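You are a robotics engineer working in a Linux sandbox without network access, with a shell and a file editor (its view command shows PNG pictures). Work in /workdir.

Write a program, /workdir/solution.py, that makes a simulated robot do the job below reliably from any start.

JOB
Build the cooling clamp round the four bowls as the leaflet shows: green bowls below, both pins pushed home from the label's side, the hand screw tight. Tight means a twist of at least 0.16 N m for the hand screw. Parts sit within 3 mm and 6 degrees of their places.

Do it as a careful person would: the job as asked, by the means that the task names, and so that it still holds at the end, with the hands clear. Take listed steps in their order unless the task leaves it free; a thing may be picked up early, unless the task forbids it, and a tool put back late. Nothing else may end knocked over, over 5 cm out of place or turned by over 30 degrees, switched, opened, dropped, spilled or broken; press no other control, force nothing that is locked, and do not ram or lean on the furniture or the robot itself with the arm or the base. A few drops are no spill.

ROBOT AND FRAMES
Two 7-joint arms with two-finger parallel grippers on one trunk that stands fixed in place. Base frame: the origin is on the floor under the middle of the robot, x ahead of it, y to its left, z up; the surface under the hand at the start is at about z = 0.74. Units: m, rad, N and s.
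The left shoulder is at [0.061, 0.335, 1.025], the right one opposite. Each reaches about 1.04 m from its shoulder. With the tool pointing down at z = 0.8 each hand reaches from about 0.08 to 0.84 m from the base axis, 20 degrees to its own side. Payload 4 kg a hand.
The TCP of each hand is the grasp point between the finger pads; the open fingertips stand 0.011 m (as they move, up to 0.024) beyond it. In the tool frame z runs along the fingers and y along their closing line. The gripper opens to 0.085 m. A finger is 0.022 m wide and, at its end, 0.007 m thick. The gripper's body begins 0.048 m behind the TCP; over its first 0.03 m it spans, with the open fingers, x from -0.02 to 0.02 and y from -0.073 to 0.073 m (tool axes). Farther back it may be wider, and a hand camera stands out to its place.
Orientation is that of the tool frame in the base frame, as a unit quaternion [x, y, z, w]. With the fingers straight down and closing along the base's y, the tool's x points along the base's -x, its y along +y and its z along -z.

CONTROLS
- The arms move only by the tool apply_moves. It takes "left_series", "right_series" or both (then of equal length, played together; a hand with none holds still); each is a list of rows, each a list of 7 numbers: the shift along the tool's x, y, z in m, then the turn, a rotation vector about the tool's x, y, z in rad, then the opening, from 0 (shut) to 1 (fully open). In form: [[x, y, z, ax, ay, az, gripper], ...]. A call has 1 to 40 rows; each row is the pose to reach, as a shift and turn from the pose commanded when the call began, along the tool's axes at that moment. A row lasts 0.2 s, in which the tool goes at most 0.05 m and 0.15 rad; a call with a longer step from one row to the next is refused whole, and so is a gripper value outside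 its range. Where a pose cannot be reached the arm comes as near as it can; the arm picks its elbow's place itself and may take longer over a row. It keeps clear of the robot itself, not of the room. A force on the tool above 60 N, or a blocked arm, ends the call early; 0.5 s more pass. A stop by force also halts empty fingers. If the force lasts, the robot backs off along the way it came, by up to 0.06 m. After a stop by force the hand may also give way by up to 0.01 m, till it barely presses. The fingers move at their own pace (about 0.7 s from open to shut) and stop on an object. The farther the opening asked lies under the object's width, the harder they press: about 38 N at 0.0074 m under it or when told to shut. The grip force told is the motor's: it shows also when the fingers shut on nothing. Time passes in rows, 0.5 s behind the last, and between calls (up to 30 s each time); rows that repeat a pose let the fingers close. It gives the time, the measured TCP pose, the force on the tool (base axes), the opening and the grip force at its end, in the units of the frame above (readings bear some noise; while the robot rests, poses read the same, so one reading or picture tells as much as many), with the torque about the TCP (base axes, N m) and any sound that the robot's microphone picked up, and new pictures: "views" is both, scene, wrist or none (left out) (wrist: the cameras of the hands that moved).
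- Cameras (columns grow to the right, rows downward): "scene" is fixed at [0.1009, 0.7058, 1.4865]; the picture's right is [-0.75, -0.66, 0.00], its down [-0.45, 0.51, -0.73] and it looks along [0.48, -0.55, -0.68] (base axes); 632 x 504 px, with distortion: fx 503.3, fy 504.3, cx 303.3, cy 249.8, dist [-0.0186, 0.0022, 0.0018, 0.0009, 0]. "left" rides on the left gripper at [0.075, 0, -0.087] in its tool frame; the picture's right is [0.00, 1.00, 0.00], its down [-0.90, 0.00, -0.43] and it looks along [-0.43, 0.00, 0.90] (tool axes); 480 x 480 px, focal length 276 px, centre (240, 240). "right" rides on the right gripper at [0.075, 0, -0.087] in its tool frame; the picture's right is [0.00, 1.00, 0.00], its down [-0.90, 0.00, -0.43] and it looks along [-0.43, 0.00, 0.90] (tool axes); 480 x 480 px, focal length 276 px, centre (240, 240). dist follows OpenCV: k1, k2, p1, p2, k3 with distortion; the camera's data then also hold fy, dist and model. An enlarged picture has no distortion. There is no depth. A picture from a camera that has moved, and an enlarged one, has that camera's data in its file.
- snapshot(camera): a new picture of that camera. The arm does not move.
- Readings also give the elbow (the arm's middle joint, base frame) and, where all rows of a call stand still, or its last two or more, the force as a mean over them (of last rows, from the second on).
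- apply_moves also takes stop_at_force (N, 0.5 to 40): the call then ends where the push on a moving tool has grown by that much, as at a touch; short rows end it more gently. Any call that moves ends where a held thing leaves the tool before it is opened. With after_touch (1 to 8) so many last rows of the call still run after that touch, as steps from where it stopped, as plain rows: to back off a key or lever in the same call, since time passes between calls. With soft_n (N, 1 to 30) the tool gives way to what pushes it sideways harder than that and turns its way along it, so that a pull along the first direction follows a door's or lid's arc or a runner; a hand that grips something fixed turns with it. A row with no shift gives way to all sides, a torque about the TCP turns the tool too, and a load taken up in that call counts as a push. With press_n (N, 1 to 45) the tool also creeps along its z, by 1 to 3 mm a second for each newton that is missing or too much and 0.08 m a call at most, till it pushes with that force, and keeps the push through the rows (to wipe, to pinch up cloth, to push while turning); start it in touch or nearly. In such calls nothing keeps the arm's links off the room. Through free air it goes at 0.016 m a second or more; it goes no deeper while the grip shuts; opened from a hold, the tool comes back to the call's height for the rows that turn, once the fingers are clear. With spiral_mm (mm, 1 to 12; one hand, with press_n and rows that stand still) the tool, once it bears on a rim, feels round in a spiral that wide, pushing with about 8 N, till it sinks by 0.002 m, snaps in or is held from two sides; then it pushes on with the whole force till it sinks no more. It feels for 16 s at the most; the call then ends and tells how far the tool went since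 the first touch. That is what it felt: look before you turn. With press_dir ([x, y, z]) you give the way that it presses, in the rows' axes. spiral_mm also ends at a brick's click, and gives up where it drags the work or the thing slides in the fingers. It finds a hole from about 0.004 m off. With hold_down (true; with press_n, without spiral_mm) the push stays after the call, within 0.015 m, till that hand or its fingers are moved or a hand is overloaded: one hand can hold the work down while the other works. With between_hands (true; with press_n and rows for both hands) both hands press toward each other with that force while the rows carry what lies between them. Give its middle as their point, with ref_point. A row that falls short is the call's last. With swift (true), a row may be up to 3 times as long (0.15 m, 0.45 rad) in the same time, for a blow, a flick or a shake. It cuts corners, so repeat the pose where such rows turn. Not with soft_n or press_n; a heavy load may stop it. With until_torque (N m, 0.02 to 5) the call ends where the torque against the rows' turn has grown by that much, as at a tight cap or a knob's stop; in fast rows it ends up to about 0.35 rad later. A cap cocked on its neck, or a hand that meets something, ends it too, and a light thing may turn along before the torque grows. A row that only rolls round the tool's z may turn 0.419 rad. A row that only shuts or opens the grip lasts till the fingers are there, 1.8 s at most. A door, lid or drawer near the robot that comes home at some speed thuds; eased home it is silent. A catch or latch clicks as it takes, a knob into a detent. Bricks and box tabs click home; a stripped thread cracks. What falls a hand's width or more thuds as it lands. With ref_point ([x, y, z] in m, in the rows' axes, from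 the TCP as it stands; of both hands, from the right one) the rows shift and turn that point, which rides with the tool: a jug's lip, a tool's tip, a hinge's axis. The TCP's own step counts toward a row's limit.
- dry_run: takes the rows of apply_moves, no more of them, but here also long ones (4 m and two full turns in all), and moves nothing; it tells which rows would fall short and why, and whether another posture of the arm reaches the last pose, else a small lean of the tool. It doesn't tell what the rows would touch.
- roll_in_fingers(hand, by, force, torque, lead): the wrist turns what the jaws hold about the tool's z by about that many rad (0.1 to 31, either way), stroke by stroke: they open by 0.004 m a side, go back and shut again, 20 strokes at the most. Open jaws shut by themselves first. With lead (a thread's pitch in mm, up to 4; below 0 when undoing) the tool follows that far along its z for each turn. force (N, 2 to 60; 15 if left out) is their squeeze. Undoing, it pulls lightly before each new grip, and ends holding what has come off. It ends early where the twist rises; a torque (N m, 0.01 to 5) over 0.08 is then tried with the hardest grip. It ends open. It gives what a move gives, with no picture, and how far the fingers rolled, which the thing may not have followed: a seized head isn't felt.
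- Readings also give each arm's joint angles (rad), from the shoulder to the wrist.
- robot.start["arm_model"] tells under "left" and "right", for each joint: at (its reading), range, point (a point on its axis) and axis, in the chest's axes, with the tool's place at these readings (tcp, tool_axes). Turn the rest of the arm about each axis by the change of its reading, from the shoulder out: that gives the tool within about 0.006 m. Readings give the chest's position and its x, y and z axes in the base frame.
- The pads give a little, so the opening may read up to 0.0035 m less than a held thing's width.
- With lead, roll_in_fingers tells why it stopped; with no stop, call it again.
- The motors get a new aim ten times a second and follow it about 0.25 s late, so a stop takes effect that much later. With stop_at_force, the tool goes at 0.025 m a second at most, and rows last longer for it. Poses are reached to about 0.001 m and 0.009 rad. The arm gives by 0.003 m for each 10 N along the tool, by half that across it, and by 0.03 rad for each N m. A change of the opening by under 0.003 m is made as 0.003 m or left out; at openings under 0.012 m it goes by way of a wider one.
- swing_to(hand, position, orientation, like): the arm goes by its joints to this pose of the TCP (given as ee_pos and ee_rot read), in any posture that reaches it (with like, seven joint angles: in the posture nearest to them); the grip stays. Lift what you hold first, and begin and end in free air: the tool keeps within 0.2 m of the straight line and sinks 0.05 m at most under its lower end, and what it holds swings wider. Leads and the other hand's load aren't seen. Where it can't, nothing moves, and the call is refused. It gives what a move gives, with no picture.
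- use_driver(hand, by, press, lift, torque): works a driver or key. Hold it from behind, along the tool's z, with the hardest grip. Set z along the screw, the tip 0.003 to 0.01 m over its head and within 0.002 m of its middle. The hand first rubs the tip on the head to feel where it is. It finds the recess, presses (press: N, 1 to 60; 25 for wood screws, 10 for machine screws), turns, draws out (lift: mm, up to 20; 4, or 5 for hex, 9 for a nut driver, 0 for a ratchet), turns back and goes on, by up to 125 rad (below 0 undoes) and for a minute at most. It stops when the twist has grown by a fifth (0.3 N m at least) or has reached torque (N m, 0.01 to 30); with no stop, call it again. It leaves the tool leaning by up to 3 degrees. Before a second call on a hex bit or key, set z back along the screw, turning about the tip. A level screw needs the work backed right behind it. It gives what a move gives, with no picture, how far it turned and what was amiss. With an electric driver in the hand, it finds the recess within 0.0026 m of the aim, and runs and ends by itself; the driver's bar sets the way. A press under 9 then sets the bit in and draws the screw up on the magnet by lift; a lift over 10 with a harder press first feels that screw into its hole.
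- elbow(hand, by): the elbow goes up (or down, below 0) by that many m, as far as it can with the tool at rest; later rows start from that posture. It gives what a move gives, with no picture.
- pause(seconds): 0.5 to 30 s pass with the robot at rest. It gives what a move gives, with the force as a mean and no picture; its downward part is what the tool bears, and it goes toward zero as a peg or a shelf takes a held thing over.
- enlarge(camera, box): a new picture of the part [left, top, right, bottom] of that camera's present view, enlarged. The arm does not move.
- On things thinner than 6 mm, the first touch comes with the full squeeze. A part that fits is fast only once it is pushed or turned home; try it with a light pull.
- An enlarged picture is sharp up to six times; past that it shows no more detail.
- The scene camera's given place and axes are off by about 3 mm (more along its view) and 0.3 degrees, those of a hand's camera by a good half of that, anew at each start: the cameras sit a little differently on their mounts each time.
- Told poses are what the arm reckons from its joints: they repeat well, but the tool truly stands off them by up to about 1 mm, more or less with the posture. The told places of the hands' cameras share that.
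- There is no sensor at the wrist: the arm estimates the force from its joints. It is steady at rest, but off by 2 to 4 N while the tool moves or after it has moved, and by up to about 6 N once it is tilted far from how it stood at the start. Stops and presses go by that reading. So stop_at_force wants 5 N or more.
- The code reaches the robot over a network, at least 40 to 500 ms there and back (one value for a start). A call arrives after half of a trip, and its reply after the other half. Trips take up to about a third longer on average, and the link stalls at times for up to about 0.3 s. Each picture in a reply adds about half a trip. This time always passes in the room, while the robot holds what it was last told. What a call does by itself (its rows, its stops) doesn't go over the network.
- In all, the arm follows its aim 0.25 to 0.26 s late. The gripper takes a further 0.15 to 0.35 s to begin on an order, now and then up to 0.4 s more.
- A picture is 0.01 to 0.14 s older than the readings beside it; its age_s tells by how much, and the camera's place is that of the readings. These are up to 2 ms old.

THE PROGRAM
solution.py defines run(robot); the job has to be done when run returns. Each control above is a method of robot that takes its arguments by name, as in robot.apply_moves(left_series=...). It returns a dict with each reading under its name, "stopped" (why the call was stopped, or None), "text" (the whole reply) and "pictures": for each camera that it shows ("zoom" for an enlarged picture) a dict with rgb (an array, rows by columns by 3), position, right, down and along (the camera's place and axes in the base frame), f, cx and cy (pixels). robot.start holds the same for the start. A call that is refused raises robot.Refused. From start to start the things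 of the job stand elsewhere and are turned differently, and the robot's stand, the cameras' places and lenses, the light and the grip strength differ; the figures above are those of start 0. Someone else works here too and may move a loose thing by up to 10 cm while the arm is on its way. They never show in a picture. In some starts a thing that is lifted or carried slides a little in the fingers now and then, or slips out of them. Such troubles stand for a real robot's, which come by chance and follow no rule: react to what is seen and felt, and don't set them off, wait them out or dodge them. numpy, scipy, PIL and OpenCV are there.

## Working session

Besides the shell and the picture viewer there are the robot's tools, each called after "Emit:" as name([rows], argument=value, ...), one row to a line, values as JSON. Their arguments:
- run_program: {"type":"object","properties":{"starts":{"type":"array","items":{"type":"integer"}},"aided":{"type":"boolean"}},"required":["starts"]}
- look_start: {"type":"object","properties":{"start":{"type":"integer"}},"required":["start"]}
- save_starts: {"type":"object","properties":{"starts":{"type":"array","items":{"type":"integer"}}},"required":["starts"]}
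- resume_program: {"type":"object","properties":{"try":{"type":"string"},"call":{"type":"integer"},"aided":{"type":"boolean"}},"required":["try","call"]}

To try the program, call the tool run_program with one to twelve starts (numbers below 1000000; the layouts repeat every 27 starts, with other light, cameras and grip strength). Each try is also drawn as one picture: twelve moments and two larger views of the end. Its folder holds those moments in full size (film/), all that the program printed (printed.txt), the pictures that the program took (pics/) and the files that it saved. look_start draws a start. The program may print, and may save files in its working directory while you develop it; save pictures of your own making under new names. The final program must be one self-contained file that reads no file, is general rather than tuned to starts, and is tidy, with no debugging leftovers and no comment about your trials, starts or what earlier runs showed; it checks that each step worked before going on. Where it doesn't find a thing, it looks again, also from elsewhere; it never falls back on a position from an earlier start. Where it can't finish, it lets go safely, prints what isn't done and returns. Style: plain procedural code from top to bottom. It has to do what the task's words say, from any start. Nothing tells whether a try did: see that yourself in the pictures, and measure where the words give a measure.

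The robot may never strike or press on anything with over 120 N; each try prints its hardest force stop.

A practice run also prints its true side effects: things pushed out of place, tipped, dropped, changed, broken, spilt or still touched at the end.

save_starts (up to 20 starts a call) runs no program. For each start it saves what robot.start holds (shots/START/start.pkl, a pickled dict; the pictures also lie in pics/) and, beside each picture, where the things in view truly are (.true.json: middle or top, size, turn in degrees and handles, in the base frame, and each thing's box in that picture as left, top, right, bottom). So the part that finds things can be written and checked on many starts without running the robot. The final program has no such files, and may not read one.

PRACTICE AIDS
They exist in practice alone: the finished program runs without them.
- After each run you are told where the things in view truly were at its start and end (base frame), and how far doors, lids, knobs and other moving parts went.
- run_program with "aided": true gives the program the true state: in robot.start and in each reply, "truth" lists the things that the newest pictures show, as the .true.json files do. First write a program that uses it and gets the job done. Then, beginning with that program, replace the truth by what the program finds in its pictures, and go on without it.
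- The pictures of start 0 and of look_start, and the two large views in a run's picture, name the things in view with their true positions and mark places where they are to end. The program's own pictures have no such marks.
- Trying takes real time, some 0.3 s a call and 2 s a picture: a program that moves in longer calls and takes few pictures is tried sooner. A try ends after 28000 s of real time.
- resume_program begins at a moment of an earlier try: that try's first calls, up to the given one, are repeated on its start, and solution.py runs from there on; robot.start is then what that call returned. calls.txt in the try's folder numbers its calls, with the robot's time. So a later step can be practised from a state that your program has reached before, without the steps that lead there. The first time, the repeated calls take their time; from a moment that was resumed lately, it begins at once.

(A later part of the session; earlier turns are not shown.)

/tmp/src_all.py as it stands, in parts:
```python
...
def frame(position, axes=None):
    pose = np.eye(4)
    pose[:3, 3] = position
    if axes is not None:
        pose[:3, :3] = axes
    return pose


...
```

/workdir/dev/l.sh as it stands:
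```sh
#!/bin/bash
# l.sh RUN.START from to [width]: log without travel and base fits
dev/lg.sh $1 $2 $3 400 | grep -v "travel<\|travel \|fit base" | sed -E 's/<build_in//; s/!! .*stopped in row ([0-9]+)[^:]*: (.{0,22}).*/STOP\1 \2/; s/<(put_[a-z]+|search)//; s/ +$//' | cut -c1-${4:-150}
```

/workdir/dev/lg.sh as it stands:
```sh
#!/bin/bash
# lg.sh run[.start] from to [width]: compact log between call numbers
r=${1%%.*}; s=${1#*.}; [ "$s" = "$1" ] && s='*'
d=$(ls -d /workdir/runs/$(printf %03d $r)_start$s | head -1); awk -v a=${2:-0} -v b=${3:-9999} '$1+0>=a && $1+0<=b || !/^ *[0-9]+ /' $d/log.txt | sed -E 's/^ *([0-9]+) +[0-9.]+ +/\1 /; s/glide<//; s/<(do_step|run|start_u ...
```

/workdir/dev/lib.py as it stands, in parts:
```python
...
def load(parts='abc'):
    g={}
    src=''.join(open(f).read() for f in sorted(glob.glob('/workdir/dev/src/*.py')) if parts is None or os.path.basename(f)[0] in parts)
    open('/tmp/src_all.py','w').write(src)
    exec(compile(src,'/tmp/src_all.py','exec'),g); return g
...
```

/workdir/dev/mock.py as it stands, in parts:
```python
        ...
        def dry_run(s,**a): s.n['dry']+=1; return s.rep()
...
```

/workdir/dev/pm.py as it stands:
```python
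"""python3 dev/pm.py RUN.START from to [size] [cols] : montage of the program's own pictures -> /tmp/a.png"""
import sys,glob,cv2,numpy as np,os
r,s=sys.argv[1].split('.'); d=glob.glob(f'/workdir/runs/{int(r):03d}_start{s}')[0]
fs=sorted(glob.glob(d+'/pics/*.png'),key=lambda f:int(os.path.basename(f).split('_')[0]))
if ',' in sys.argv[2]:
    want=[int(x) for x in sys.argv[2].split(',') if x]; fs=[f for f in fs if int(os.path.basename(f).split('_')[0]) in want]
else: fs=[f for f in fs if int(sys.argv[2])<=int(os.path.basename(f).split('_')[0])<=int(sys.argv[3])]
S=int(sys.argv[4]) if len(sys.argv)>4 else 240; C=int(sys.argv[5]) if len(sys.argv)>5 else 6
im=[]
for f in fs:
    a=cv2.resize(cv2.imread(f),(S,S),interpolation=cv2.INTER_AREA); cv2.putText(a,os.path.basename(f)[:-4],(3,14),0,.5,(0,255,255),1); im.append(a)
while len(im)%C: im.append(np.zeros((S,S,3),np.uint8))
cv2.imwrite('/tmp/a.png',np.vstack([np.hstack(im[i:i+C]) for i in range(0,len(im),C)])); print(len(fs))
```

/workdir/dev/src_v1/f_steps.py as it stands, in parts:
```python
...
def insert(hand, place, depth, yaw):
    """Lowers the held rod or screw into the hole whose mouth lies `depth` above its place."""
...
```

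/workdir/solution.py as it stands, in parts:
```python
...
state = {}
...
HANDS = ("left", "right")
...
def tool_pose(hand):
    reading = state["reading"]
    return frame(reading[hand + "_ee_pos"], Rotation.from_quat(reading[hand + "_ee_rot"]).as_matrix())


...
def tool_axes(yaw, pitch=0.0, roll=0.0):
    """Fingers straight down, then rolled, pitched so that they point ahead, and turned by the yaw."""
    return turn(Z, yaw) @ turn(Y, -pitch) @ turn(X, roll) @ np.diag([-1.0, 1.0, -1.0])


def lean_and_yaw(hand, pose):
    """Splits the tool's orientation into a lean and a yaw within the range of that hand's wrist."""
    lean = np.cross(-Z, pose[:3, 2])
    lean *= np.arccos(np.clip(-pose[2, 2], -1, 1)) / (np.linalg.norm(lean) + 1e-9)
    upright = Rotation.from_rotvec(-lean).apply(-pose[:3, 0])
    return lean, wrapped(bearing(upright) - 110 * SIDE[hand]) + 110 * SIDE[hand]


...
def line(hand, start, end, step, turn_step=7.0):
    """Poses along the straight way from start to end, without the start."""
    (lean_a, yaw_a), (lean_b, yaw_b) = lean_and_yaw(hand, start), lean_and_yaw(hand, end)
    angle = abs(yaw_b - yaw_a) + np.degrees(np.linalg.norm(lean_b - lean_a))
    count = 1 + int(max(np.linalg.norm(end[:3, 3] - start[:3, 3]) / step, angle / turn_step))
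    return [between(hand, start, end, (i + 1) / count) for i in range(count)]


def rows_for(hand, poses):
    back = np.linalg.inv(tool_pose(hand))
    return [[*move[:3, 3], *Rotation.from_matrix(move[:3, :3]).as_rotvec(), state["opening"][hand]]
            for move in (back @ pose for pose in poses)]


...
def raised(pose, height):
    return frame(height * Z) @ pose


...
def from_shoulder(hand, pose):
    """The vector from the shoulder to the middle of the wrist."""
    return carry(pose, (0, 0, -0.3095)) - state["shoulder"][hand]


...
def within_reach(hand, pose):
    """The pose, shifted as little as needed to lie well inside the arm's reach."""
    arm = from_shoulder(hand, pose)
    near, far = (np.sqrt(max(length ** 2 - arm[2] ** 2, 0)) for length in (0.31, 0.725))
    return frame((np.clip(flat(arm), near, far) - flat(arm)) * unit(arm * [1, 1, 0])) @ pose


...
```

View /tmp/a.png

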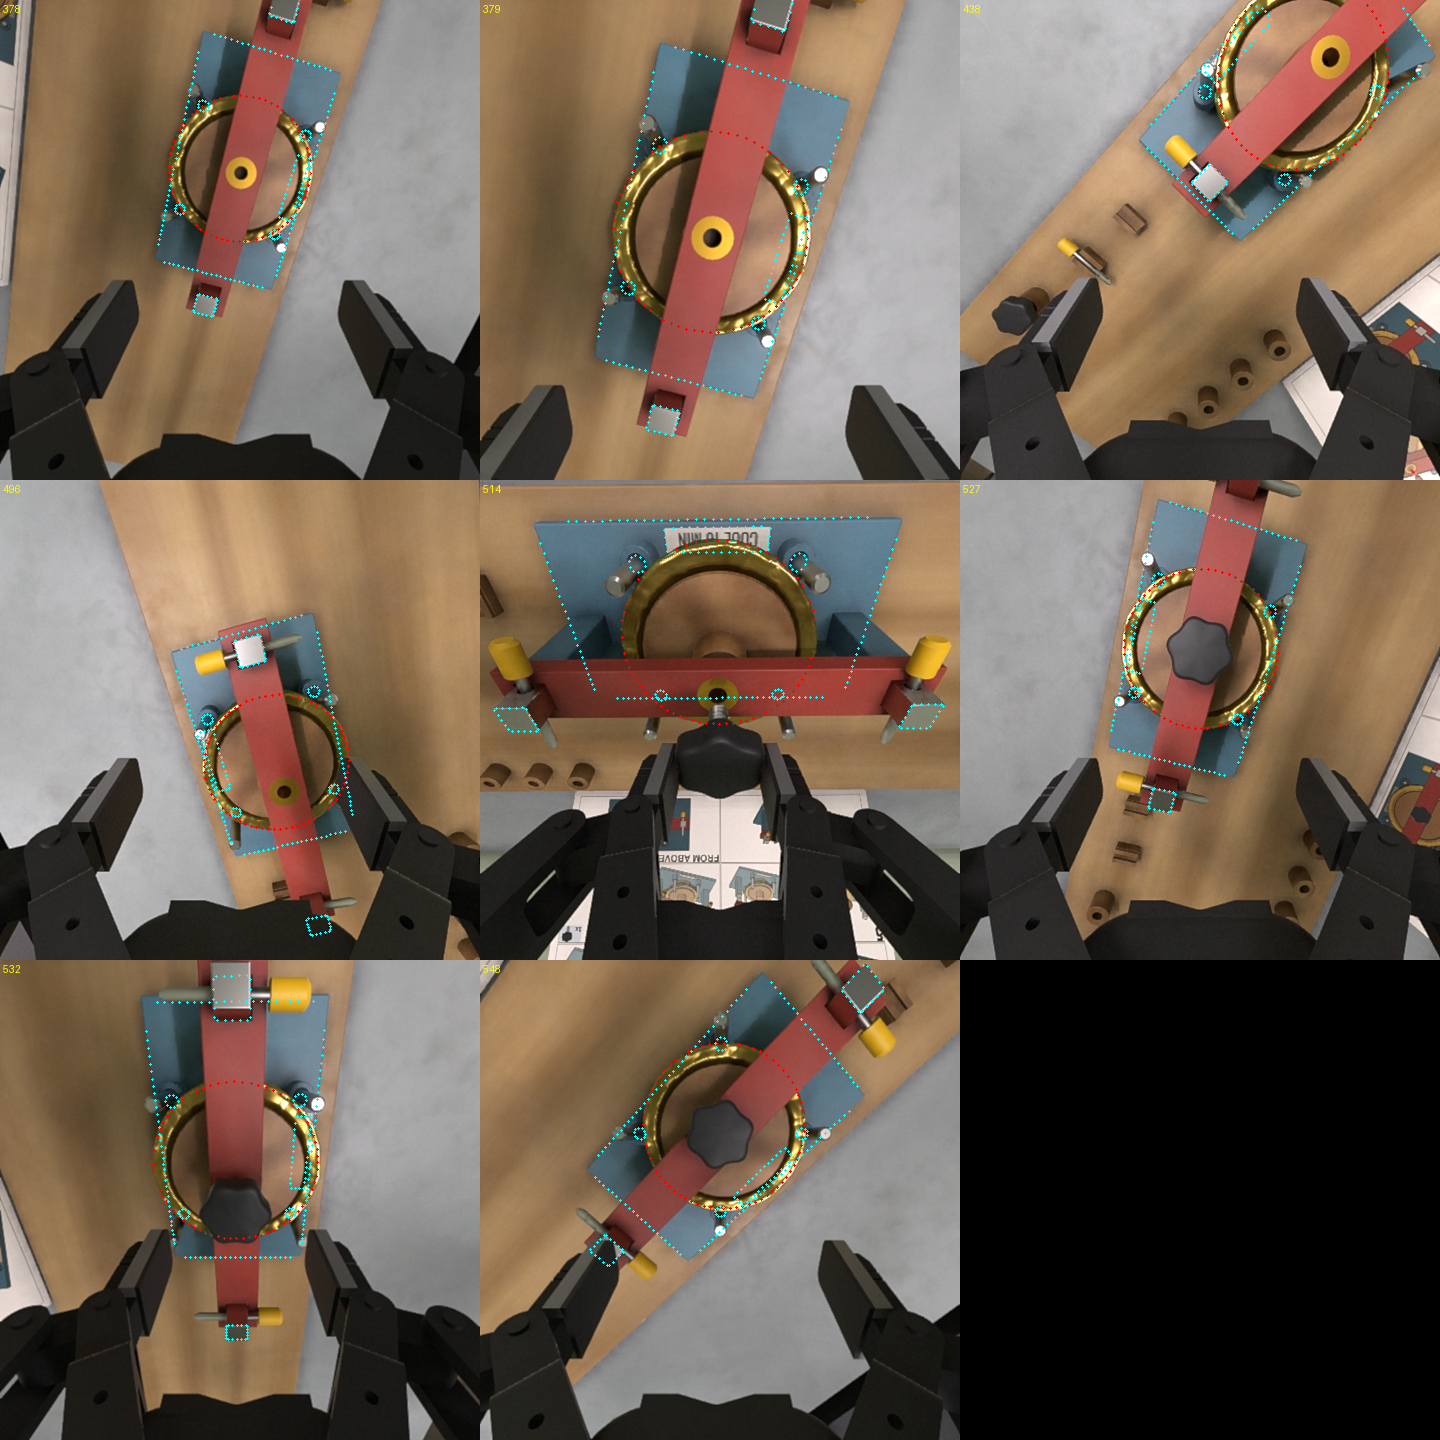

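```bash
cd /workdir; dev/l.sh 24.44 300 318 200; echo; dev/l.sh 24.31 289 303 200; echo; dev/l.sh 24.20 367 378 200
```

```text
301 fit former fit_load<measure_load<hover v [98] sup 0.87 moved [1 -0.1 0.7] 0.4deg tilt 0.6 err [-1.1 0.8 -0.5] truth [547 129 860] y-139 t0
301 fit former fit_load<measure_load<hover v [98] sup 0.88 moved [1.1 -0.1 0.7] 0.6deg tilt 0.8 err [-1.1 0.8 -0.5] truth [547 129 860] y-139 t0
301 fit former fit_load<measure_load<hover v [98] sup 0.91 moved [0.7 0 1.2] 0.7deg tilt 0.6 err [-0.9 0.8 0] truth [547 129 860] y-139 t0
301 fit former fit_load<measure_load<hover v [98] sup 0.32 moved [1.4 0.1 2.1] 1.0deg tilt 22.9 err [6.1 0.9 10.7] truth [547 129 860] y-139 t0
301 fit former fit_load<measure_load<hover v [98] sup 0.64 moved [-1.6 -0.3 0.1] 5.3deg tilt 10.6 err [-1.3 0.7 7.9] truth [547 129 860] y-139 t0
301 fit former fit_load<measure_load<hover v [98] sup 0.79 moved [-0.4 0 -4.2] 1.9deg tilt 6 err [-0.9 0.8 4.1] truth [547 129 860] y-139 t0
301 fit former fit_load<measure_load<hover v [98] sup 0.64 moved [-1.3 0.1 -4.2] 2.4deg tilt 2.3 err [-2.1 1 4.7] truth [547 129 860] y-139 t0
301 fit former fit_load<measure_load<hover v [98] sup 0.43 moved [-3.2 0 -1.8] 3.5deg tilt 4.6 err [-5.7 0.8 7.6] truth [547 129 860] y-139 t0
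301 fit former fit_load<measure_load<hover v [98] sup 0.27 moved [2.1 0.1 1.1] 4.0deg tilt 20.1 err [-6.1 0.8 12.2] truth [547 129 860] y-139 t0
301 fit former fit_load<measure_load<hover v [98] sup 0.39 moved [3.2 0 -3.3] 7.2deg tilt 31.3 err [-8.2 0.7 10.1] truth [547 129 860] y-139 t0
301 fit former fit_load<measure_load<hover v [98] sup 0.58 moved [-3.7 -0.1 -1.5] 1.6deg tilt 25.5 err [2.1 0.7 2.6] truth [547 129 860] y-139 t0
301 fit former fit_load<measure_load<hover v [98] sup 0.68 moved [-2.9 0.1 -1.8] 2.0deg tilt 13.9 err [-1 0.8 1.4] truth [547 129 860] y-139 t0
301 fit former fit_load<measure_load<hover v [98] sup 0.76 moved [0.6 -0 -0.6] 4.0deg tilt 3.9 err [-0.9 0.8 2.7] truth [547 129 860] y-139 t0
301 fit former fit_load<measure_load<hover v [98] sup 0.88 moved [0.7 0 -3.7] 0.6deg tilt 0.5 err [-1 0.8 0.2] truth [547 129 860] y-139 t0
301 fit former fit_load<measure_load<hover v [98] sup 0.88 moved [-0.5 -0.1 -4.7] 7.2deg tilt 0.9 err [-1.2 0.8 -0.4] truth [547 129 860] y-139 t0
301 fit former fit_load<measure_load<hover v [98] sup 0.32 moved [2.1 -0.2 0] 4.7deg tilt 20.8 err [-6.5 0.6 6.3] truth [547 129 860] y-139 t0
301 fit former fit_load<measure_load<hover v [98] sup 0.38 moved [0.7 0 1] 0.2deg tilt 24.3 err [-7.7 0.7 7.9] truth [547 129 860] y-139 t0
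301 fit former fit_load<measure_load<hover v [98] sup 0.56 moved [0.1 0.1 2.3] 5.1deg tilt 18.8 err [2.9 0.7 0.1] truth [547 129 860] y-139 t0
301 fit former fit_load<measure_load<hover v [98] sup 0.68 moved [1.6 -0.1 1.5] 5.6deg tilt 10.2 err [1.7 0.6 -0.7] truth [547 129 860] y-139 t0
301 fit former fit_load<measure_load<hover v [98] sup 0.91 moved [2.2 0 1.8] 7.2deg tilt 0.7 err [-0.9 0.8 0.1] truth [547 129 860] y-139 t0
301 fit former fit_load<measure_load<hover v [98] sup 0.88 moved [1.1 -0.1 0.7] 0.6deg tilt 0.8 err [-1.1 0.8 -0.5] truth [547 129 860] y-139 t0
301 fit former fit_load<measure_load<hover v [98] sup 0.88 moved [-0.5 -0.1 0.3] 7.3deg tilt 0.8 err [-1.2 0.8 -0.5] truth [547 129 860] y-139 t0
301 fit former fit_load<measure_load<hover v [98] sup 0.87 moved [-2.1 -0 0.1] 15.1deg tilt 1.1 err [-1.2 0.8 -0.5] truth [547 129 860] y-139 t0
301 fit former fit_load<measure_load<hover v [98] sup 0.30 moved [2 0 0.8] 0.4deg tilt 24.4 err [-6.4 0.8 2.7] truth [547 129 860] y-139 t0
301 fit former fit_load<measure_load<hover v [98] sup 0.51 moved [-2.8 0 -0.2] 3.5deg tilt 20.4 err [0.7 0.9 -7.1] truth [547 129 860] y-139 t0
301 fit former fit_load<measure_load<hover v [98] sup 0.46 moved [-1.8 0 -1.1] 0.5deg tilt 15.4 err [0.7 0.8 -7.7] truth [547 129 860] y-139 t0
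301 fit former fit_load<measure_load<hover v [98] sup 0.83 moved [1.1 0.2 5.8] 1.3deg tilt 6.5 err [0.8 0.9 -0.8] truth [547 129 860] y-139 t0
301 fit former fit_load<measure_load<hover v [98] sup 0.88 moved [1.1 -0.1 5.6] 0.6deg tilt 0.8 err [-1.1 0.8 -0.6] truth [547 129 860] y-139 t0
301 fit former fit_load<measure_load<hover v [98] sup 0.87 moved [-0.4 -0 5.1] 7.1deg tilt 1 err [-1.1 0.8 -0.6] truth [547 129 860] y-139 t0
301 fit former fit_load<measure_load<hover v [98] sup 0.60 moved [-0.4 -0 2.1] 10.1deg tilt 6 err [-2 0.8 -3.3] truth [547 129 860] y-139 t0
301 fit former fit_load<measure_load<hover v [98] sup 0.33 moved [-1.2 -0.1 -1.1] 2.0deg tilt 22.1 err [-8.7 0.6 -4.6] truth [547 129 860] y-139 t0
301 fit former fit_load<measure_load<hover v [98] sup 0.59 moved [-1.4 0 -0.7] 2.9deg tilt 21 err [2.5 0.7 -12.5] truth [547 129 860] y-139 t0
301 fit former fit_load<measure_load<hover v [98] sup 0.49 moved [-2.4 0 0.4] 0.6deg tilt 15.3 err [0.1 0.7 -11.2] truth [547 129 860] y-139 t0
301 fit former fit_load<measure_load<hover v [98] sup 0.48 moved [-1.7 -0.1 0.6] 0.4deg tilt 8.2 err [-1.2 0.5 -10.9] truth [547 129 860] y-139 t0
301 fit former fit_load<measure_load<hover v [98] sup 0.37 moved [-0.1 -0.1 0.1] 0.5deg tilt 0.4 err [-1.8 0.5 -11] truth [547 129 860] y-139 t0
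301 fit former fit_load<measure_load<hover v [98] sup 0.43 moved [2.9 -0.1 2.3] 0.1deg tilt 8.1 err [-1.3 0.7 -8.2] truth [547 129 860] y-139 t0
301 fit former fit_load<measure_load<hover v [98] sup 0.51 moved [2.9 -0 1] 0.2deg tilt 15.9 err [-3.4 0.8 -8.5] truth [547 129 860] y-139 t0
301 fit former fit_load<measure_load<hover v [98] sup 0.45 moved [2 0.1 -0.5] 5.5deg tilt 18.6 err [-3.8 0.9 -9.6] truth [547 129 860] y-139 t0
301 fit former fit_load<measure_load<hover v [98] sup 0.57 moved [-1.1 0 3.7] 2.6deg tilt 21.3 err [2.8 0.9 -13] truth [547 129 860] y-139 t0
301 fit former fit_load<measure_load<hover v [98] sup 0.57 moved [-1.6 -0.1 1.3] 2.7deg tilt 18.6 err [2.5 0.5 -14.8] truth [547 129 860] y-139 t0
301 fit former fit_load<measure_load<hover v [98] sup 0.40 moved [0.1 0.4 -0] 2.4deg tilt 10.3 err [1.6 1.4 -16.3] truth [547 129 860] y-139 t0
301 fit former fit_load<measure_load<hover v [98] sup 0.43 moved [0.3 0 -0.2] 1.0deg tilt 0.9 err [-1.2 0.8 -16.3] truth [547 129 860] y-139 t0
301 fit former fit_load<measure_load<hover v [98] sup 0.46 moved [-1.5 0.3 0.1] 0.8deg tilt 8.8 err [-6.1 1.2 -15.3] truth [547 129 860] y-139 t0
301 fit former fit_load<measure_load<hover v [98] sup 0.40 moved [3.3 -0.1 1.2] 3.1deg tilt 13 err [-1.6 0.6 -13.6] truth [547 129 860] y-139 t0
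301 fit former fit_load<measure_load<hover v [98] sup 0.47 moved [2.7 0 3.3] 3.8deg tilt 20.3 err [-4 0.8 -10.6] truth [547 129 860] y-139 t0
301 fit former fit_load<measure_load<hover v [98] sup 0.37 moved [0 -0 1.4] 0.5deg tilt 24.4 err [5.4 0.7 -19.8] truth [547 129 860] y-139 t0
301 fit former fit_load<measure_load<hover v [98] sup 0.46 moved [0.9 -0.4 2.5] 0.4deg tilt 16 err [3.8 0.2 -19] truth [547 129 860] y-139 t0
301 fit former fit_load<measure_load<hover v [98] sup 0.41 moved [0.7 -0.2 -0.9] 1.5deg tilt 9.4 err [1.9 0.5 -22.3] truth [547 129 860] y-139 t0
301 fit former fit_load<measure_load<hover v [98] sup 0.54 moved [-3 0.1 -1] 0.4deg tilt 0.5 err [-5.1 1 -22.2] truth [547 129 860] y-139 t0
301 fit former fit_load<measure_load<hover v [98] sup 0.47 moved [0.7 0.2 0.9] 1.9deg tilt 6.4 err [-2.6 1.2 -19.6] truth [547 129 860] y-139 t0
301 fit former fit_load<measure_load<hover v [98] sup 0.41 moved [-0.3 0.2 2] 3.1deg tilt 13 err [-5.1 1 -17.8] truth [547 129 860] y-139 t0
301 fit former fit_load<measure_load<hover v [98] sup 0.40 moved [1.5 0 1.6] 2.1deg tilt 22 err [-6 0.9 -17] truth [547 129 860] y-139 t0
301 fit former fit_load<measure_load<hover v [98] sup 0.29 moved [1.6 -0.1 0.4] 1.9deg tilt 25.8 err [7.6 0.6 -25.5] truth [547 129 860] y-139 t0
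301 fit former fit_load<measure_load<hover v [98] sup 0.39 moved [-1.4 -0.2 -0.4] 1.2deg tilt 14.8 err [0.9 0.4 -27.1] truth [547 129 860] y-139 t0
301 fit former fit_load<measure_load<hover v [98] sup 0.42 moved [-1.8 0.2 2.4] 2.2deg tilt 5.7 err [-2.4 1.1 -24.2] truth [547 129 860] y-139 t0
301 fit former fit_load<measure_load<hover v [98] sup 0.57 moved [-0.9 0.3 1.1] 0.6deg tilt 0.6 err [-2.6 1.2 -25.1] truth [547 129 860] y-139 t0
301 fit former fit_load<measure_load<hover v [98] sup 0.53 moved [-1.2 -0 -2] 3.6deg tilt 4.5 err [-3.7 0.7 -27.7] truth [547 129 860] y-139 t0
301 fit former fit_load<measure_load<hover v [98] sup 0.41 moved [0 -0.2 -0.2] 1.8deg tilt 17.9 err [-7.2 0.5 -24.4] truth [547 129 860] y-139 t0
301 fit former fit_load<measure_load<hover v [98] sup 0.35 moved [4.9 -0.1 0.1] 4.4deg tilt 19.7 err [-1.5 0.7 -23.9] truth [547 129 860] y-139 t0
302 R settle 4 [543.8 130.1 863.5] yaw 0 F [-1.2 -0.7 1.6] gap 35.9/38
303 fit former fit_load<measure_load v [99] sup 0.91 moved [-0.4 0.1 0.3] 0.7deg tilt 1 err [-1.3 0.1 0.1] truth [545 130 836] y-139 t1
303 fit former fit_load<measure_load v [99] sup 0.91 moved [-0.4 0.1 0.3] 0.8deg tilt 1.1 err [-1.2 0.1 0.1] truth [545 130 836] y-139 t1
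304 R settle 2 [544.7 130.3 858.2] yaw 0 F [-0.1 -0.1 1.7] gap 35.9/38
305 R settle 2 [544.6 130.4 859.2] yaw 0 F [-0.4 -0.2 1.9] gap 35.9/38
306 R lower 19 [544.6 131.2 833.7] yaw 0 F [-2.5 -3.4 13.3] gap 35.9/38
307 R settle 2 [544.6 131.1 833.7] yaw 0 F [0.4 -0.8 8.4] gap 35.9/39
308 R settle 2 [543.5 129.6 834] yaw -0 F [0.5 1 6.5] gap 35.9/38
309 fit gold bowl stack_offset v [100] sup 0.95 moved [1.8 0.3 -0.7] 0.2deg tilt 0.2 err [-1.7 0.5 -1.7] truth [547 130 792] y-157 t1
310 R put_former 5 [540.6 128.5 834.3] yaw -0 F [-0.4 0.4 0.3] gap 35.9/39
311 fit gold bowl stack_offset v [101] sup 0.93 moved [-1.4 -0.8 -0] 0.3deg tilt 0.3 err [-0.7 0.5 -1.5] truth [543 129 792] y-157 t1
312 R put_former 8 [545.9 131.7 838.2] yaw -0 F [-0.2 0.4 1.9] gap 35.9/38
313 fit gold bowl stack_offset v [102] sup 0.84 moved [-2.1 -0.8 0.2] 0.6deg tilt 0.6 err [-1.4 0.4 -1.1] truth [543 129 792] y-157 t1
314 R put_former 4 [548.2 131.8 837] yaw -0 F [-2.5 0.2 0.9] gap 35.9/38
315 fit gold bowl stack_offset v [103] sup 0.86 moved [-0.5 -0.3 0.1] 0.1deg tilt 0.1 err [-0.5 0.3 -0.9] truth [544 130 792] y-157 t1
316 R settle 2 [544.2 130.3 837.7] yaw -0 F [-0.5 0.7 1.8] gap 35.9/38
317 R settle 2 [544.3 130.6 837.1] yaw -0 F [-0.7 1 2.5] gap 35.9/38
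318 R set_gap<let_go 4 [544.3 130.6 837.2] yaw -0 F [-0.7 1 3.9] gap 49.9/0

289 R settle 2 [544.1 129.3 860.1] yaw 0 F [-1.2 -1.5 -1.9] gap 36.1/28
290 R settle 2 [544.3 130.4 859.4] yaw 0 F [-0.6 -2.5 -1.8] gap 36.1/28
291 R lower 18 [544.8 130.9 832.4] yaw 0 F [-1.6 -1.2 7] gap 36.1/28
292 R settle 2 [543.7 129.9 832.7] yaw 0 F [-1 -0.8 3.5] gap 36.1/28
293 R settle 2 [544.2 128.9 833.4] yaw 0 F [-1 -0.4 0.7] gap 36.1/28
294 fit gold bowl stack_offset v [97] sup 0.83 moved [1.2 -0.1 -2.2] 0.6deg tilt 0.6 err [-0.9 -0.7 -0.4] truth [547 130 790] y85 t1
295 R put_former 5 [541 130.7 834.3] yaw 0 F [0.5 -1.1 -2.1] gap 36.1/28
296 fit gold bowl stack_offset v [98] sup 0.96 moved [-2.4 2.1 -1.2] 0.3deg tilt 0.3 err [-1.6 -0.3 -0.7] truth [544 132 791] y85 t0
297 R put_former 7 [546 127.4 836.6] yaw 0 F [-1.3 0.2 -4.2] gap 36.1/28
298 fit gold bowl stack_offset v [99] sup 0.84 moved [-1.3 1.3 -1.1] 0.4deg tilt 0.4 err [-1.2 -0.1 -0.4] truth [545 131 791] y85 t0
299 R put_former 3 [547.4 127.3 835.5] yaw 0 F [-1.1 -0.7 -4.7] gap 36.1/28
300 fit gold bowl stack_offset v [100] sup 0.84 moved [-0.2 0.7 -0.7] 0.2deg tilt 0.2 err [-0.2 0.3 -1] truth [545 130 792] y85 t1
301 R settle 2 [544.6 130.1 836.5] yaw 0 F [-1 -1.1 -2.8] gap 36.1/28
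302 R settle 2 [545.1 129.5 835.2] yaw -0 F [-1.3 -2.1 -2.2] gap 36.1/27
303 R set_gap<let_go 4 [545 129.5 835.1] yaw -0 F [-1.3 -2.1 -0.8] gap 50.2/0

367 R settle 2 [545.3 79.5 860.8] yaw -1 F [-1.2 0 -0.8] gap 35.6/21
368 R settle 2 [545.3 80.6 861.1] yaw 0 F [-1.3 -2 -1.1] gap 35.6/21
369 R lower 19 [546.1 81.5 834.6] yaw -1 F [-3.2 0 9.3] gap 35.6/22
370 R settle 2 [545.7 80.4 835] yaw -0 F [-1.3 0.8 5.1] gap 35.6/22
371 R settle 2 [544.8 79.9 835.5] yaw -1 F [-0.8 1 2.1] gap 35.6/21
372 fit gold bowl stack_offset v [114] sup 0.93 moved [-3.2 -1.3 -1] 0.1deg tilt 0.1 err [-0.6 0.1 -0.1] truth [542 79 791] y8 t0
373 R put_former 6 [547.4 81.1 836.2] yaw -1 F [-2 -0.4 0.3] gap 35.6/22
374 fit gold bowl stack_offset v [115] sup 0.86 moved [-0.3 -0.3 -0.4] 0.1deg tilt 0.1 err [-0.9 0.3 -0.3] truth [545 80 792] y8 t0
375 R settle 2 [545.4 80.4 837.6] yaw -1 F [-2.4 1.2 -2.6] gap 35.6/22
376 R settle 2 [544.6 80.4 838.6] yaw -1 F [-1.3 1.6 -1.3] gap 35.6/21
377 R set_gap<let_go 4 [544.8 80.5 838.7] yaw -1 F [-0.9 2 0.3] gap 50.2/0
378 R let_go 6 [545.3 80.8 878.8] yaw -1 F [-2.1 1 -0.6] gap 50.2/0
```

```bash
cd /workdir; cat > dev/t_stack2.py <<'EOF'
import sys; sys.path.insert(0,'/workdir/dev')
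from lib import *
g=load(None); frame,X,Y,Z,st=[g[k] for k in('frame','X','Y','Z','state')]
def pic(f):
    j=json.load(open(f[:-4]+'.json')); j['rgb']=np.array(Image.open(f).convert('RGB')); return j
for arg in sys.argv[1:]:
    rs,y0=arg.split(':'); r,s=rs.split('.'); d=glob.glob(f'/workdir/runs/{int(r):03d}_start{s}')[0]; y0=float(y0); print(arg)
    grey={h:g['grey_level'](pic(f'{d}/pics/000_{h}.png')['rgb']) for h in('left','right')}
    st.update(base=frame((.545,y0,.762)),built=[(k,p) for _,k,p,_ in g['STEPS'][:8]],board=.752); b=st['base']
    for f in sorted(glob.glob(d+'/pics/*.png')):
        n,h=os.path.basename(f)[:-4].split('_')
        if int(n)<290: last=h; continue
        zoom=h=='zoom'; h=last if zoom else h; last=h
        if h not in grey: continue
        p=pic(f); v=g['make_view'](p,grey[h],p['position']); e=v['eye']-b[:3,3]
        if np.hypot(*e[:2])>.1 or e[2]>.36: continue
        if not zoom: b,sup=g['fit_base'](v,frame((.545,y0+.002,.762)),.008)
        place=st['built'][7][1]
        rim,sr=g['fit_part']([g['behind'](v,g['built_solids'](['rod']))],'gold bowl',b@place,g['freedoms']([.003*X,.003*Y,.002*Z],[X,Y]))
        if sr>.62 and sup>.6: print(' ',n,h[0],'z' if zoom else ' ','eye',(e*1000).round(),'base',(b[:3,3]*1000).round(1),'%.2f'%sup,'rim',((rim-b@place)[:3,3]*1000).round(1),'%.2f'%sr)
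EOF
python3 dev/t_stack2.py 25.112:.13 25.116:.18 25.117:.08; python3 - <<'EOF'
import json
j=json.load(open('/workdir/shots/0/pics/000_scene.true.json')); print(j.keys()); print([ (k,v) for k,v in j.items() if k!='things']); print([t for t in j['things'] if 'bowl' in t['name'] or 'base' in t['name']][:5])
EOF
```

```text
25.112:.13
  311 l   eye [ -2.   2. 209.] base [543.1 131.4 762.4] 0.92 rim [ 1.6  1.2 -0.6] 0.94
  312 l z eye [ -0.   0. 209.] base [543.1 131.4 762.4] 0.92 rim [ 1.8  1.2 -0.5] 0.97
  340 r   eye [-91.  -1. 142.] base [544.2 131.7 761.3] 0.86 rim [ 0.9  0.1 -2.2] 0.78
  348 r   eye [  1.  -0. 227.] base [544.9 131.2 761.6] 0.99 rim [ 1.5  1.  -0.7] 0.92
  349 r z eye [  0.   0. 226.] base [544.9 131.2 761.6] 0.99 rim [ 1.7  1.  -0.9] 0.99
  381 l   eye [  3.  -1. 308.] base [542.9 131.5 762.4] 0.91 rim [1.8 1.3 0.3] 0.67
  382 l z eye [ -1.  -1. 309.] base [542.9 131.5 762.4] 0.91 rim [ 1.8  1.3 -0.3] 0.78
  406 l   eye [ 19.  89. 317.] base [542.2 129.9 762.5] 0.93 rim [ 3.2 -0.6 -1.5] 0.63
  529 r   eye [  1.  -1. 287.] base [544.7 133.6 761.4] 0.90 rim [1.9 1.1 0.9] 0.69
  534 l   eye [ -1. -76. 258.] base [543.1 134.1 762.6] 0.89 rim [ 1.9  0.4 -0.2] 0.71
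  550 l   eye [ -1.  -0. 278.] base [541.9 134.  762.5] 0.83 rim [ 1.3  1.2 -0.7] 0.71
25.116:.18
  310 l   eye [ -1.   6. 207.] base [545.  183.6 760.7] 0.84 rim [-3.1 -0.2 -1.6] 0.97
  311 l z eye [ -1.   2. 209.] base [545.  183.6 760.7] 0.84 rim [-4.2 -0.  -0.5] 0.99
  338 r   eye [-96.   2. 141.] base [545.7 178.1 761.9] 0.91 rim [-3.7 -1.  -1.1] 0.81
  340 r   eye [-91.   4. 144.] base [545.7 178.2 762.1] 0.96 rim [-1.3  0.4 -0.5] 0.62
  348 r   eye [ -4.   2. 226.] base [541.3 181.1 761.6] 0.85 rim [-0.3  0.2 -1.9] 0.89
  349 r z eye [  0.  -0. 226.] base [541.3 181.1 761.6] 0.85 rim [-1.1  0.1 -0.9] 0.99
  380 l   eye [  2.   0. 307.] base [545.6 182.5 760.3] 0.96 rim [ 0.3 -0.6 -2.6] 0.74
  381 l z eye [  1.   2. 308.] base [545.6 182.5 760.3] 0.96 rim [ 0.1 -0.5 -2.9] 0.76
  405 l   eye [ 15.  88. 318.] base [542.3 180.8 761.5] 0.85 rim [ 0.6 -1.  -1.8] 0.68
  540 r   eye [ -4.   3. 287.] base [541.8 186.8 761.1] 0.83 rim [ 0.1 -0.4 -2.7] 0.70
  545 l   eye [ -0. -75. 259.] base [545.7 189.7 760.6] 0.88 rim [-1.3 -0.8  0.6] 0.64
  561 l   eye [ -2.  -1. 278.] base [544.6 189.7 760.6] 0.75 rim [-0.5 -0.2 -3.6] 0.76
25.117:.08
  313 l   eye [  1.   2. 205.] base [546.   80.3 759.3] 0.79 rim [ 3.4  1.2 -1. ] 0.99
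  314 l z eye [ -0.   1. 207.] base [546.   80.3 759.3] 0.79 rim [ 3.6  1.2 -0.8] 0.99
  344 r   eye [-94.  -1. 140.] base [546.8  80.6 763.8] 0.97 rim [1.3 0.  0.5] 0.76
  346 r   eye [-96.  -1. 141.] base [546.7  80.5 763.7] 0.96 rim [-1.  -1.   0.8] 0.75
  348 r   eye [-92.   1. 144.] base [546.8  80.4 763.8] 0.97 rim [-0.9 -0.8  0.8] 0.67
  350 r   eye [-90.   2. 144.] base [547.1  80.6 763.8] 0.96 rim [-0.8 -0.9  0.6] 0.67
  358 r   eye [ -1.  -1. 226.] base [546.9  79.3 763.1] 0.90 rim [-0.5 -1.4 -0.1] 0.99
  359 r z eye [ -1.   0. 227.] base [546.9  79.3 763.1] 0.90 rim [-0.3 -1.4 -0.2] 1.00
  390 l   eye [  1.   1. 307.] base [546.7  81.3 758.4] 0.93 rim [-0.5 -1.5 -0. ] 0.67
  391 l z eye [ -0.   1. 310.] base [546.7  81.3 758.4] 0.93 rim [-0.9 -1.7 -0.3] 0.76
  538 r   eye [ -0.  -1. 287.] base [547.5  82.6 763.3] 0.90 rim [-0.4 -1.7 -0.3] 0.71
  544 l   eye [ -2. -73. 259.] base [547.   84.7 758.7] 0.84 rim [-0.8 -2.5 -0.3] 0.72
  558 l   eye [ -0.   0. 278.] base [547.7  86.  759.4] 0.81 rim [-1.1 -2.  -1.7] 0.71
dict_keys(['time_s', 'things'])
[('time_s', 0.0)]
[{'name': 'green foil bowl', 'centre': [0.733, 0.433, 0.769], 'size': [0.133, 0.133, 0.034], 'yaw': -118.0, 'tilt': 0, 'foot_top_z': [0.752, 0.786], 'box': [112, 271, 184, 325]}, {'name': 'green foil bowl', 'centre': [0.486, 0.25, 0.769], 'size': [0.133, 0.133, 0.034], 'yaw': 102.0, 'tilt': 0, 'foot_top_z': [0.752, 0.786], 'box': [276, 280, 348, 336]}, {'name': 'gold foil bowl', 'centre': [0.702, 0.247, 0.769], 'size': [0.133, 0.133, 0.034], 'yaw': -90.0, 'tilt': 0, 'foot_top_z': [0.752, 0.786], 'box': [199, 230, 264, 276]}, {'name': 'gold foil bowl', 'centre': [0.504, 0.447, 0.769], 'size': [0.133, 0.133, 0.034], 'yaw': 123.0, 'tilt': 0, 'foot_top_z': [0.752, 0.786], 'box': [184, 337, 265, 408]}, {'name':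 'clamp base', 'centre': [0.545, 0.03, 0.815], 'size': [0.244, 0.144, 0.126], 'yaw': -90.0, 'tilt': 0, 'foot_top_z': [0.752, 0.878], 'box': [295, 172, 415, 291]}]
```

View /workdir/start0/pics/000_left.png

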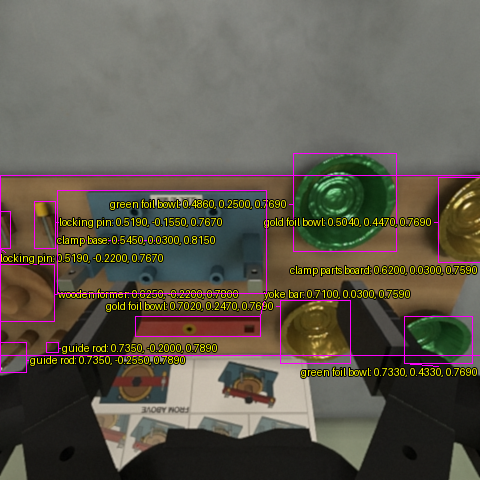

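```bash
cd /workdir; cat > /tmp/probe.py <<'EOF'

def run(robot):
    s = robot.start
    S0 = {'left': np.array([0.061, 0.335, 1.025]), 'right': np.array([0.061, -0.335, 1.025])}
    state.update(robot=robot, reading=dict(s), load=dict.fromkeys(HANDS), opening={'left': 1., 'right': 0.}, shoulder=S0)
    for h in HANDS: print(h, s[h+'_ee_pos'], lean_and_yaw(h, tool_pose(h)), s[h+'_joint angles'], s[h+'_elbow'], s[h+'_finger_gap'])
    hand = 'right'
    def dry(way, label):
        t = robot.dry_run(right_series=rows_for(hand, way))['text']; print(label, len(way), t[:700].replace('\n', ' | '))
    here = tool_pose(hand)
    dry([raised(here, .06)], 'up')
    for yaw in (0, -20, 20, -45):
        pose = frame((.5445, .181, .762+.132), tool_axes(yaw, 15))
        dry([within_reach(hand, raised(p, 0.06)) for p in line(hand, here, pose, 0.15, 40)] + [pose], f'yaw {yaw} {np.linalg.norm(from_shoulder(hand, pose)):.3f}')
    pose = frame((.56, -.1, .80), here[:3, :3])
    dry([within_reach(hand, raised(p, 0.06)) for p in line(hand, here, pose, 0.15, 40)] + [pose], 'down')
EOF
cat dev/src/*.py /tmp/probe.py > solution.py; python3 -m py_compile solution.py
```

```text
(no output)
```

Emit:
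resume_program(try="025_start111", call=480, aided=true)

```text
start 111: the program ran to its end; ended at 906 s after 6 calls; force stops 0; side effects: clamp screw is still touched; picture: runs/026_start111/film.png
truly, at the start (base frame, m): guide rod middle [0.735, 0.005, 0.789], turned -90.0 degrees; guide rod middle [0.735, -0.05, 0.789], turned -90.0 degrees; guide rod middle [0.735, -0.105, 0.789], turned -90.0 degrees; guide rod middle [0.735, -0.16, 0.789], turned -90.0 degrees; green foil bowl middle [0.783, 0.595, 0.769], turned -38.0 degrees; green foil bowl middle [0.538, 0.397, 0.769], turned -90.0 degrees; gold foil bowl middle [0.702, 0.397, 0.769], turned -90.0 degrees; gold foil bowl middle [0.538, 0.559, 0.769], turned -90.0 degrees; wooden former middle [0.625, -0.07, 0.78], turned -90.0 degrees; yoke bar middle [0.71, 0.18, 0.759], turned -90.0 degrees; locking pin middle [0.519, -0.005, 0.767], turned -90.0 degrees; locking pin middle [0.519, -0.07, 0.767], turned -90.0 degrees; hand screw middle [0.505, -0.15, 0.777], turned 90.0 degrees; clamp base middle [0.545, 0.18, 0.815], turned -90.0 degrees; clamp parts board middle [0.62, 0.18, 0.759], turned -90.0 degrees
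truly, at the end (base frame, m): guide rod middle [0.596, 0.13, 0.799], turned -80.0 degrees; guide rod middle [0.596, 0.233, 0.799], turned -30.0 degrees; guide rod middle [0.493, 0.232, 0.799], turned -91.0 degrees; guide rod middle [0.493, 0.13, 0.799], turned -90.0 degrees; green foil bowl middle [0.544, 0.182, 0.783], turned -33.0 degrees; green foil bowl middle [0.544, 0.182, 0.779], turned -34.0 degrees; gold foil bowl middle [0.545, 0.182, 0.787], turned -63.0 degrees; gold foil bowl middle [0.545, 0.182, 0.791], turned -64.0 degrees; wooden former middle [0.544, 0.182, 0.806], turned -92.0 degrees; yoke bar middle [0.544, 0.181, 0.851], turned -90.0 degrees; locking pin middle [0.544, 0.079, 0.862], turned -90.0 degrees; locking pin middle [0.543, 0.283, 0.862], turned -90.0 degrees; hand screw middle [0.506, -0.15, 0.816], turned 90.0 degrees; clamp base middle [0.544, 0.181, 0.815], turned -90.0 degrees; clamp parts board middle [0.62, 0.18, 0.759], turned -90.0 degrees
left [0.5195, 0.5603, 1.0325] (array([ 0.00261278, -0.00107867,  0.        ]), np.float64(45.13401815574922)) [-0.339, 0.504, 0.22, 1.236, -0.106, 1.41, 2.902] [0.2509, 0.4032, 1.392] 0.0128
right [0.5067, -0.1462, 0.8449] (array([ 0.26647162, -0.00739772,  0.        ]), np.float64(-271.96143282799255)) [-0.019, 0.642, -0.367, 1.766, -0.059, 0.688, -1.831] [0.31, -0.341, 1.3629] 0.0397
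up 1 every row is in reach
yaw 0 0.676 9 right hand would fall short: row 6, 7, 8, 9 (row 6: joint 7 at its end (1 is at the shoulder); short by 0.009 m and 1.204 rad; another posture of the arm reaches the last pose)
yaw -20 0.700 8 right hand would fall short: row 5, 6, 7, 8 (row 5: joint 7 at its end (1 is at the shoulder); short by 0.013 m and 1.553 rad; another posture of the arm reaches the last pose)
yaw 20 0.658 9 right hand would fall short: row 5, 6, 7, 8, 9 (row 5: joint 7 at its end (1 is at the shoulder); short by 0.01 m and 1.431 rad; another posture of the arm reaches the last pose)
yaw -45 0.734 8 right hand would fall short: row 6, 7, 8 (row 6: joint 7 at its end (1 is at the shoulder); short by 0.013 m and 1.518 rad; another posture of the arm reaches the last pose)
down 2 every row is in reach
```

```bash
cd /workdir; python3 dev/pm.py 25.118 575 900 170 9
```

```text
83
```

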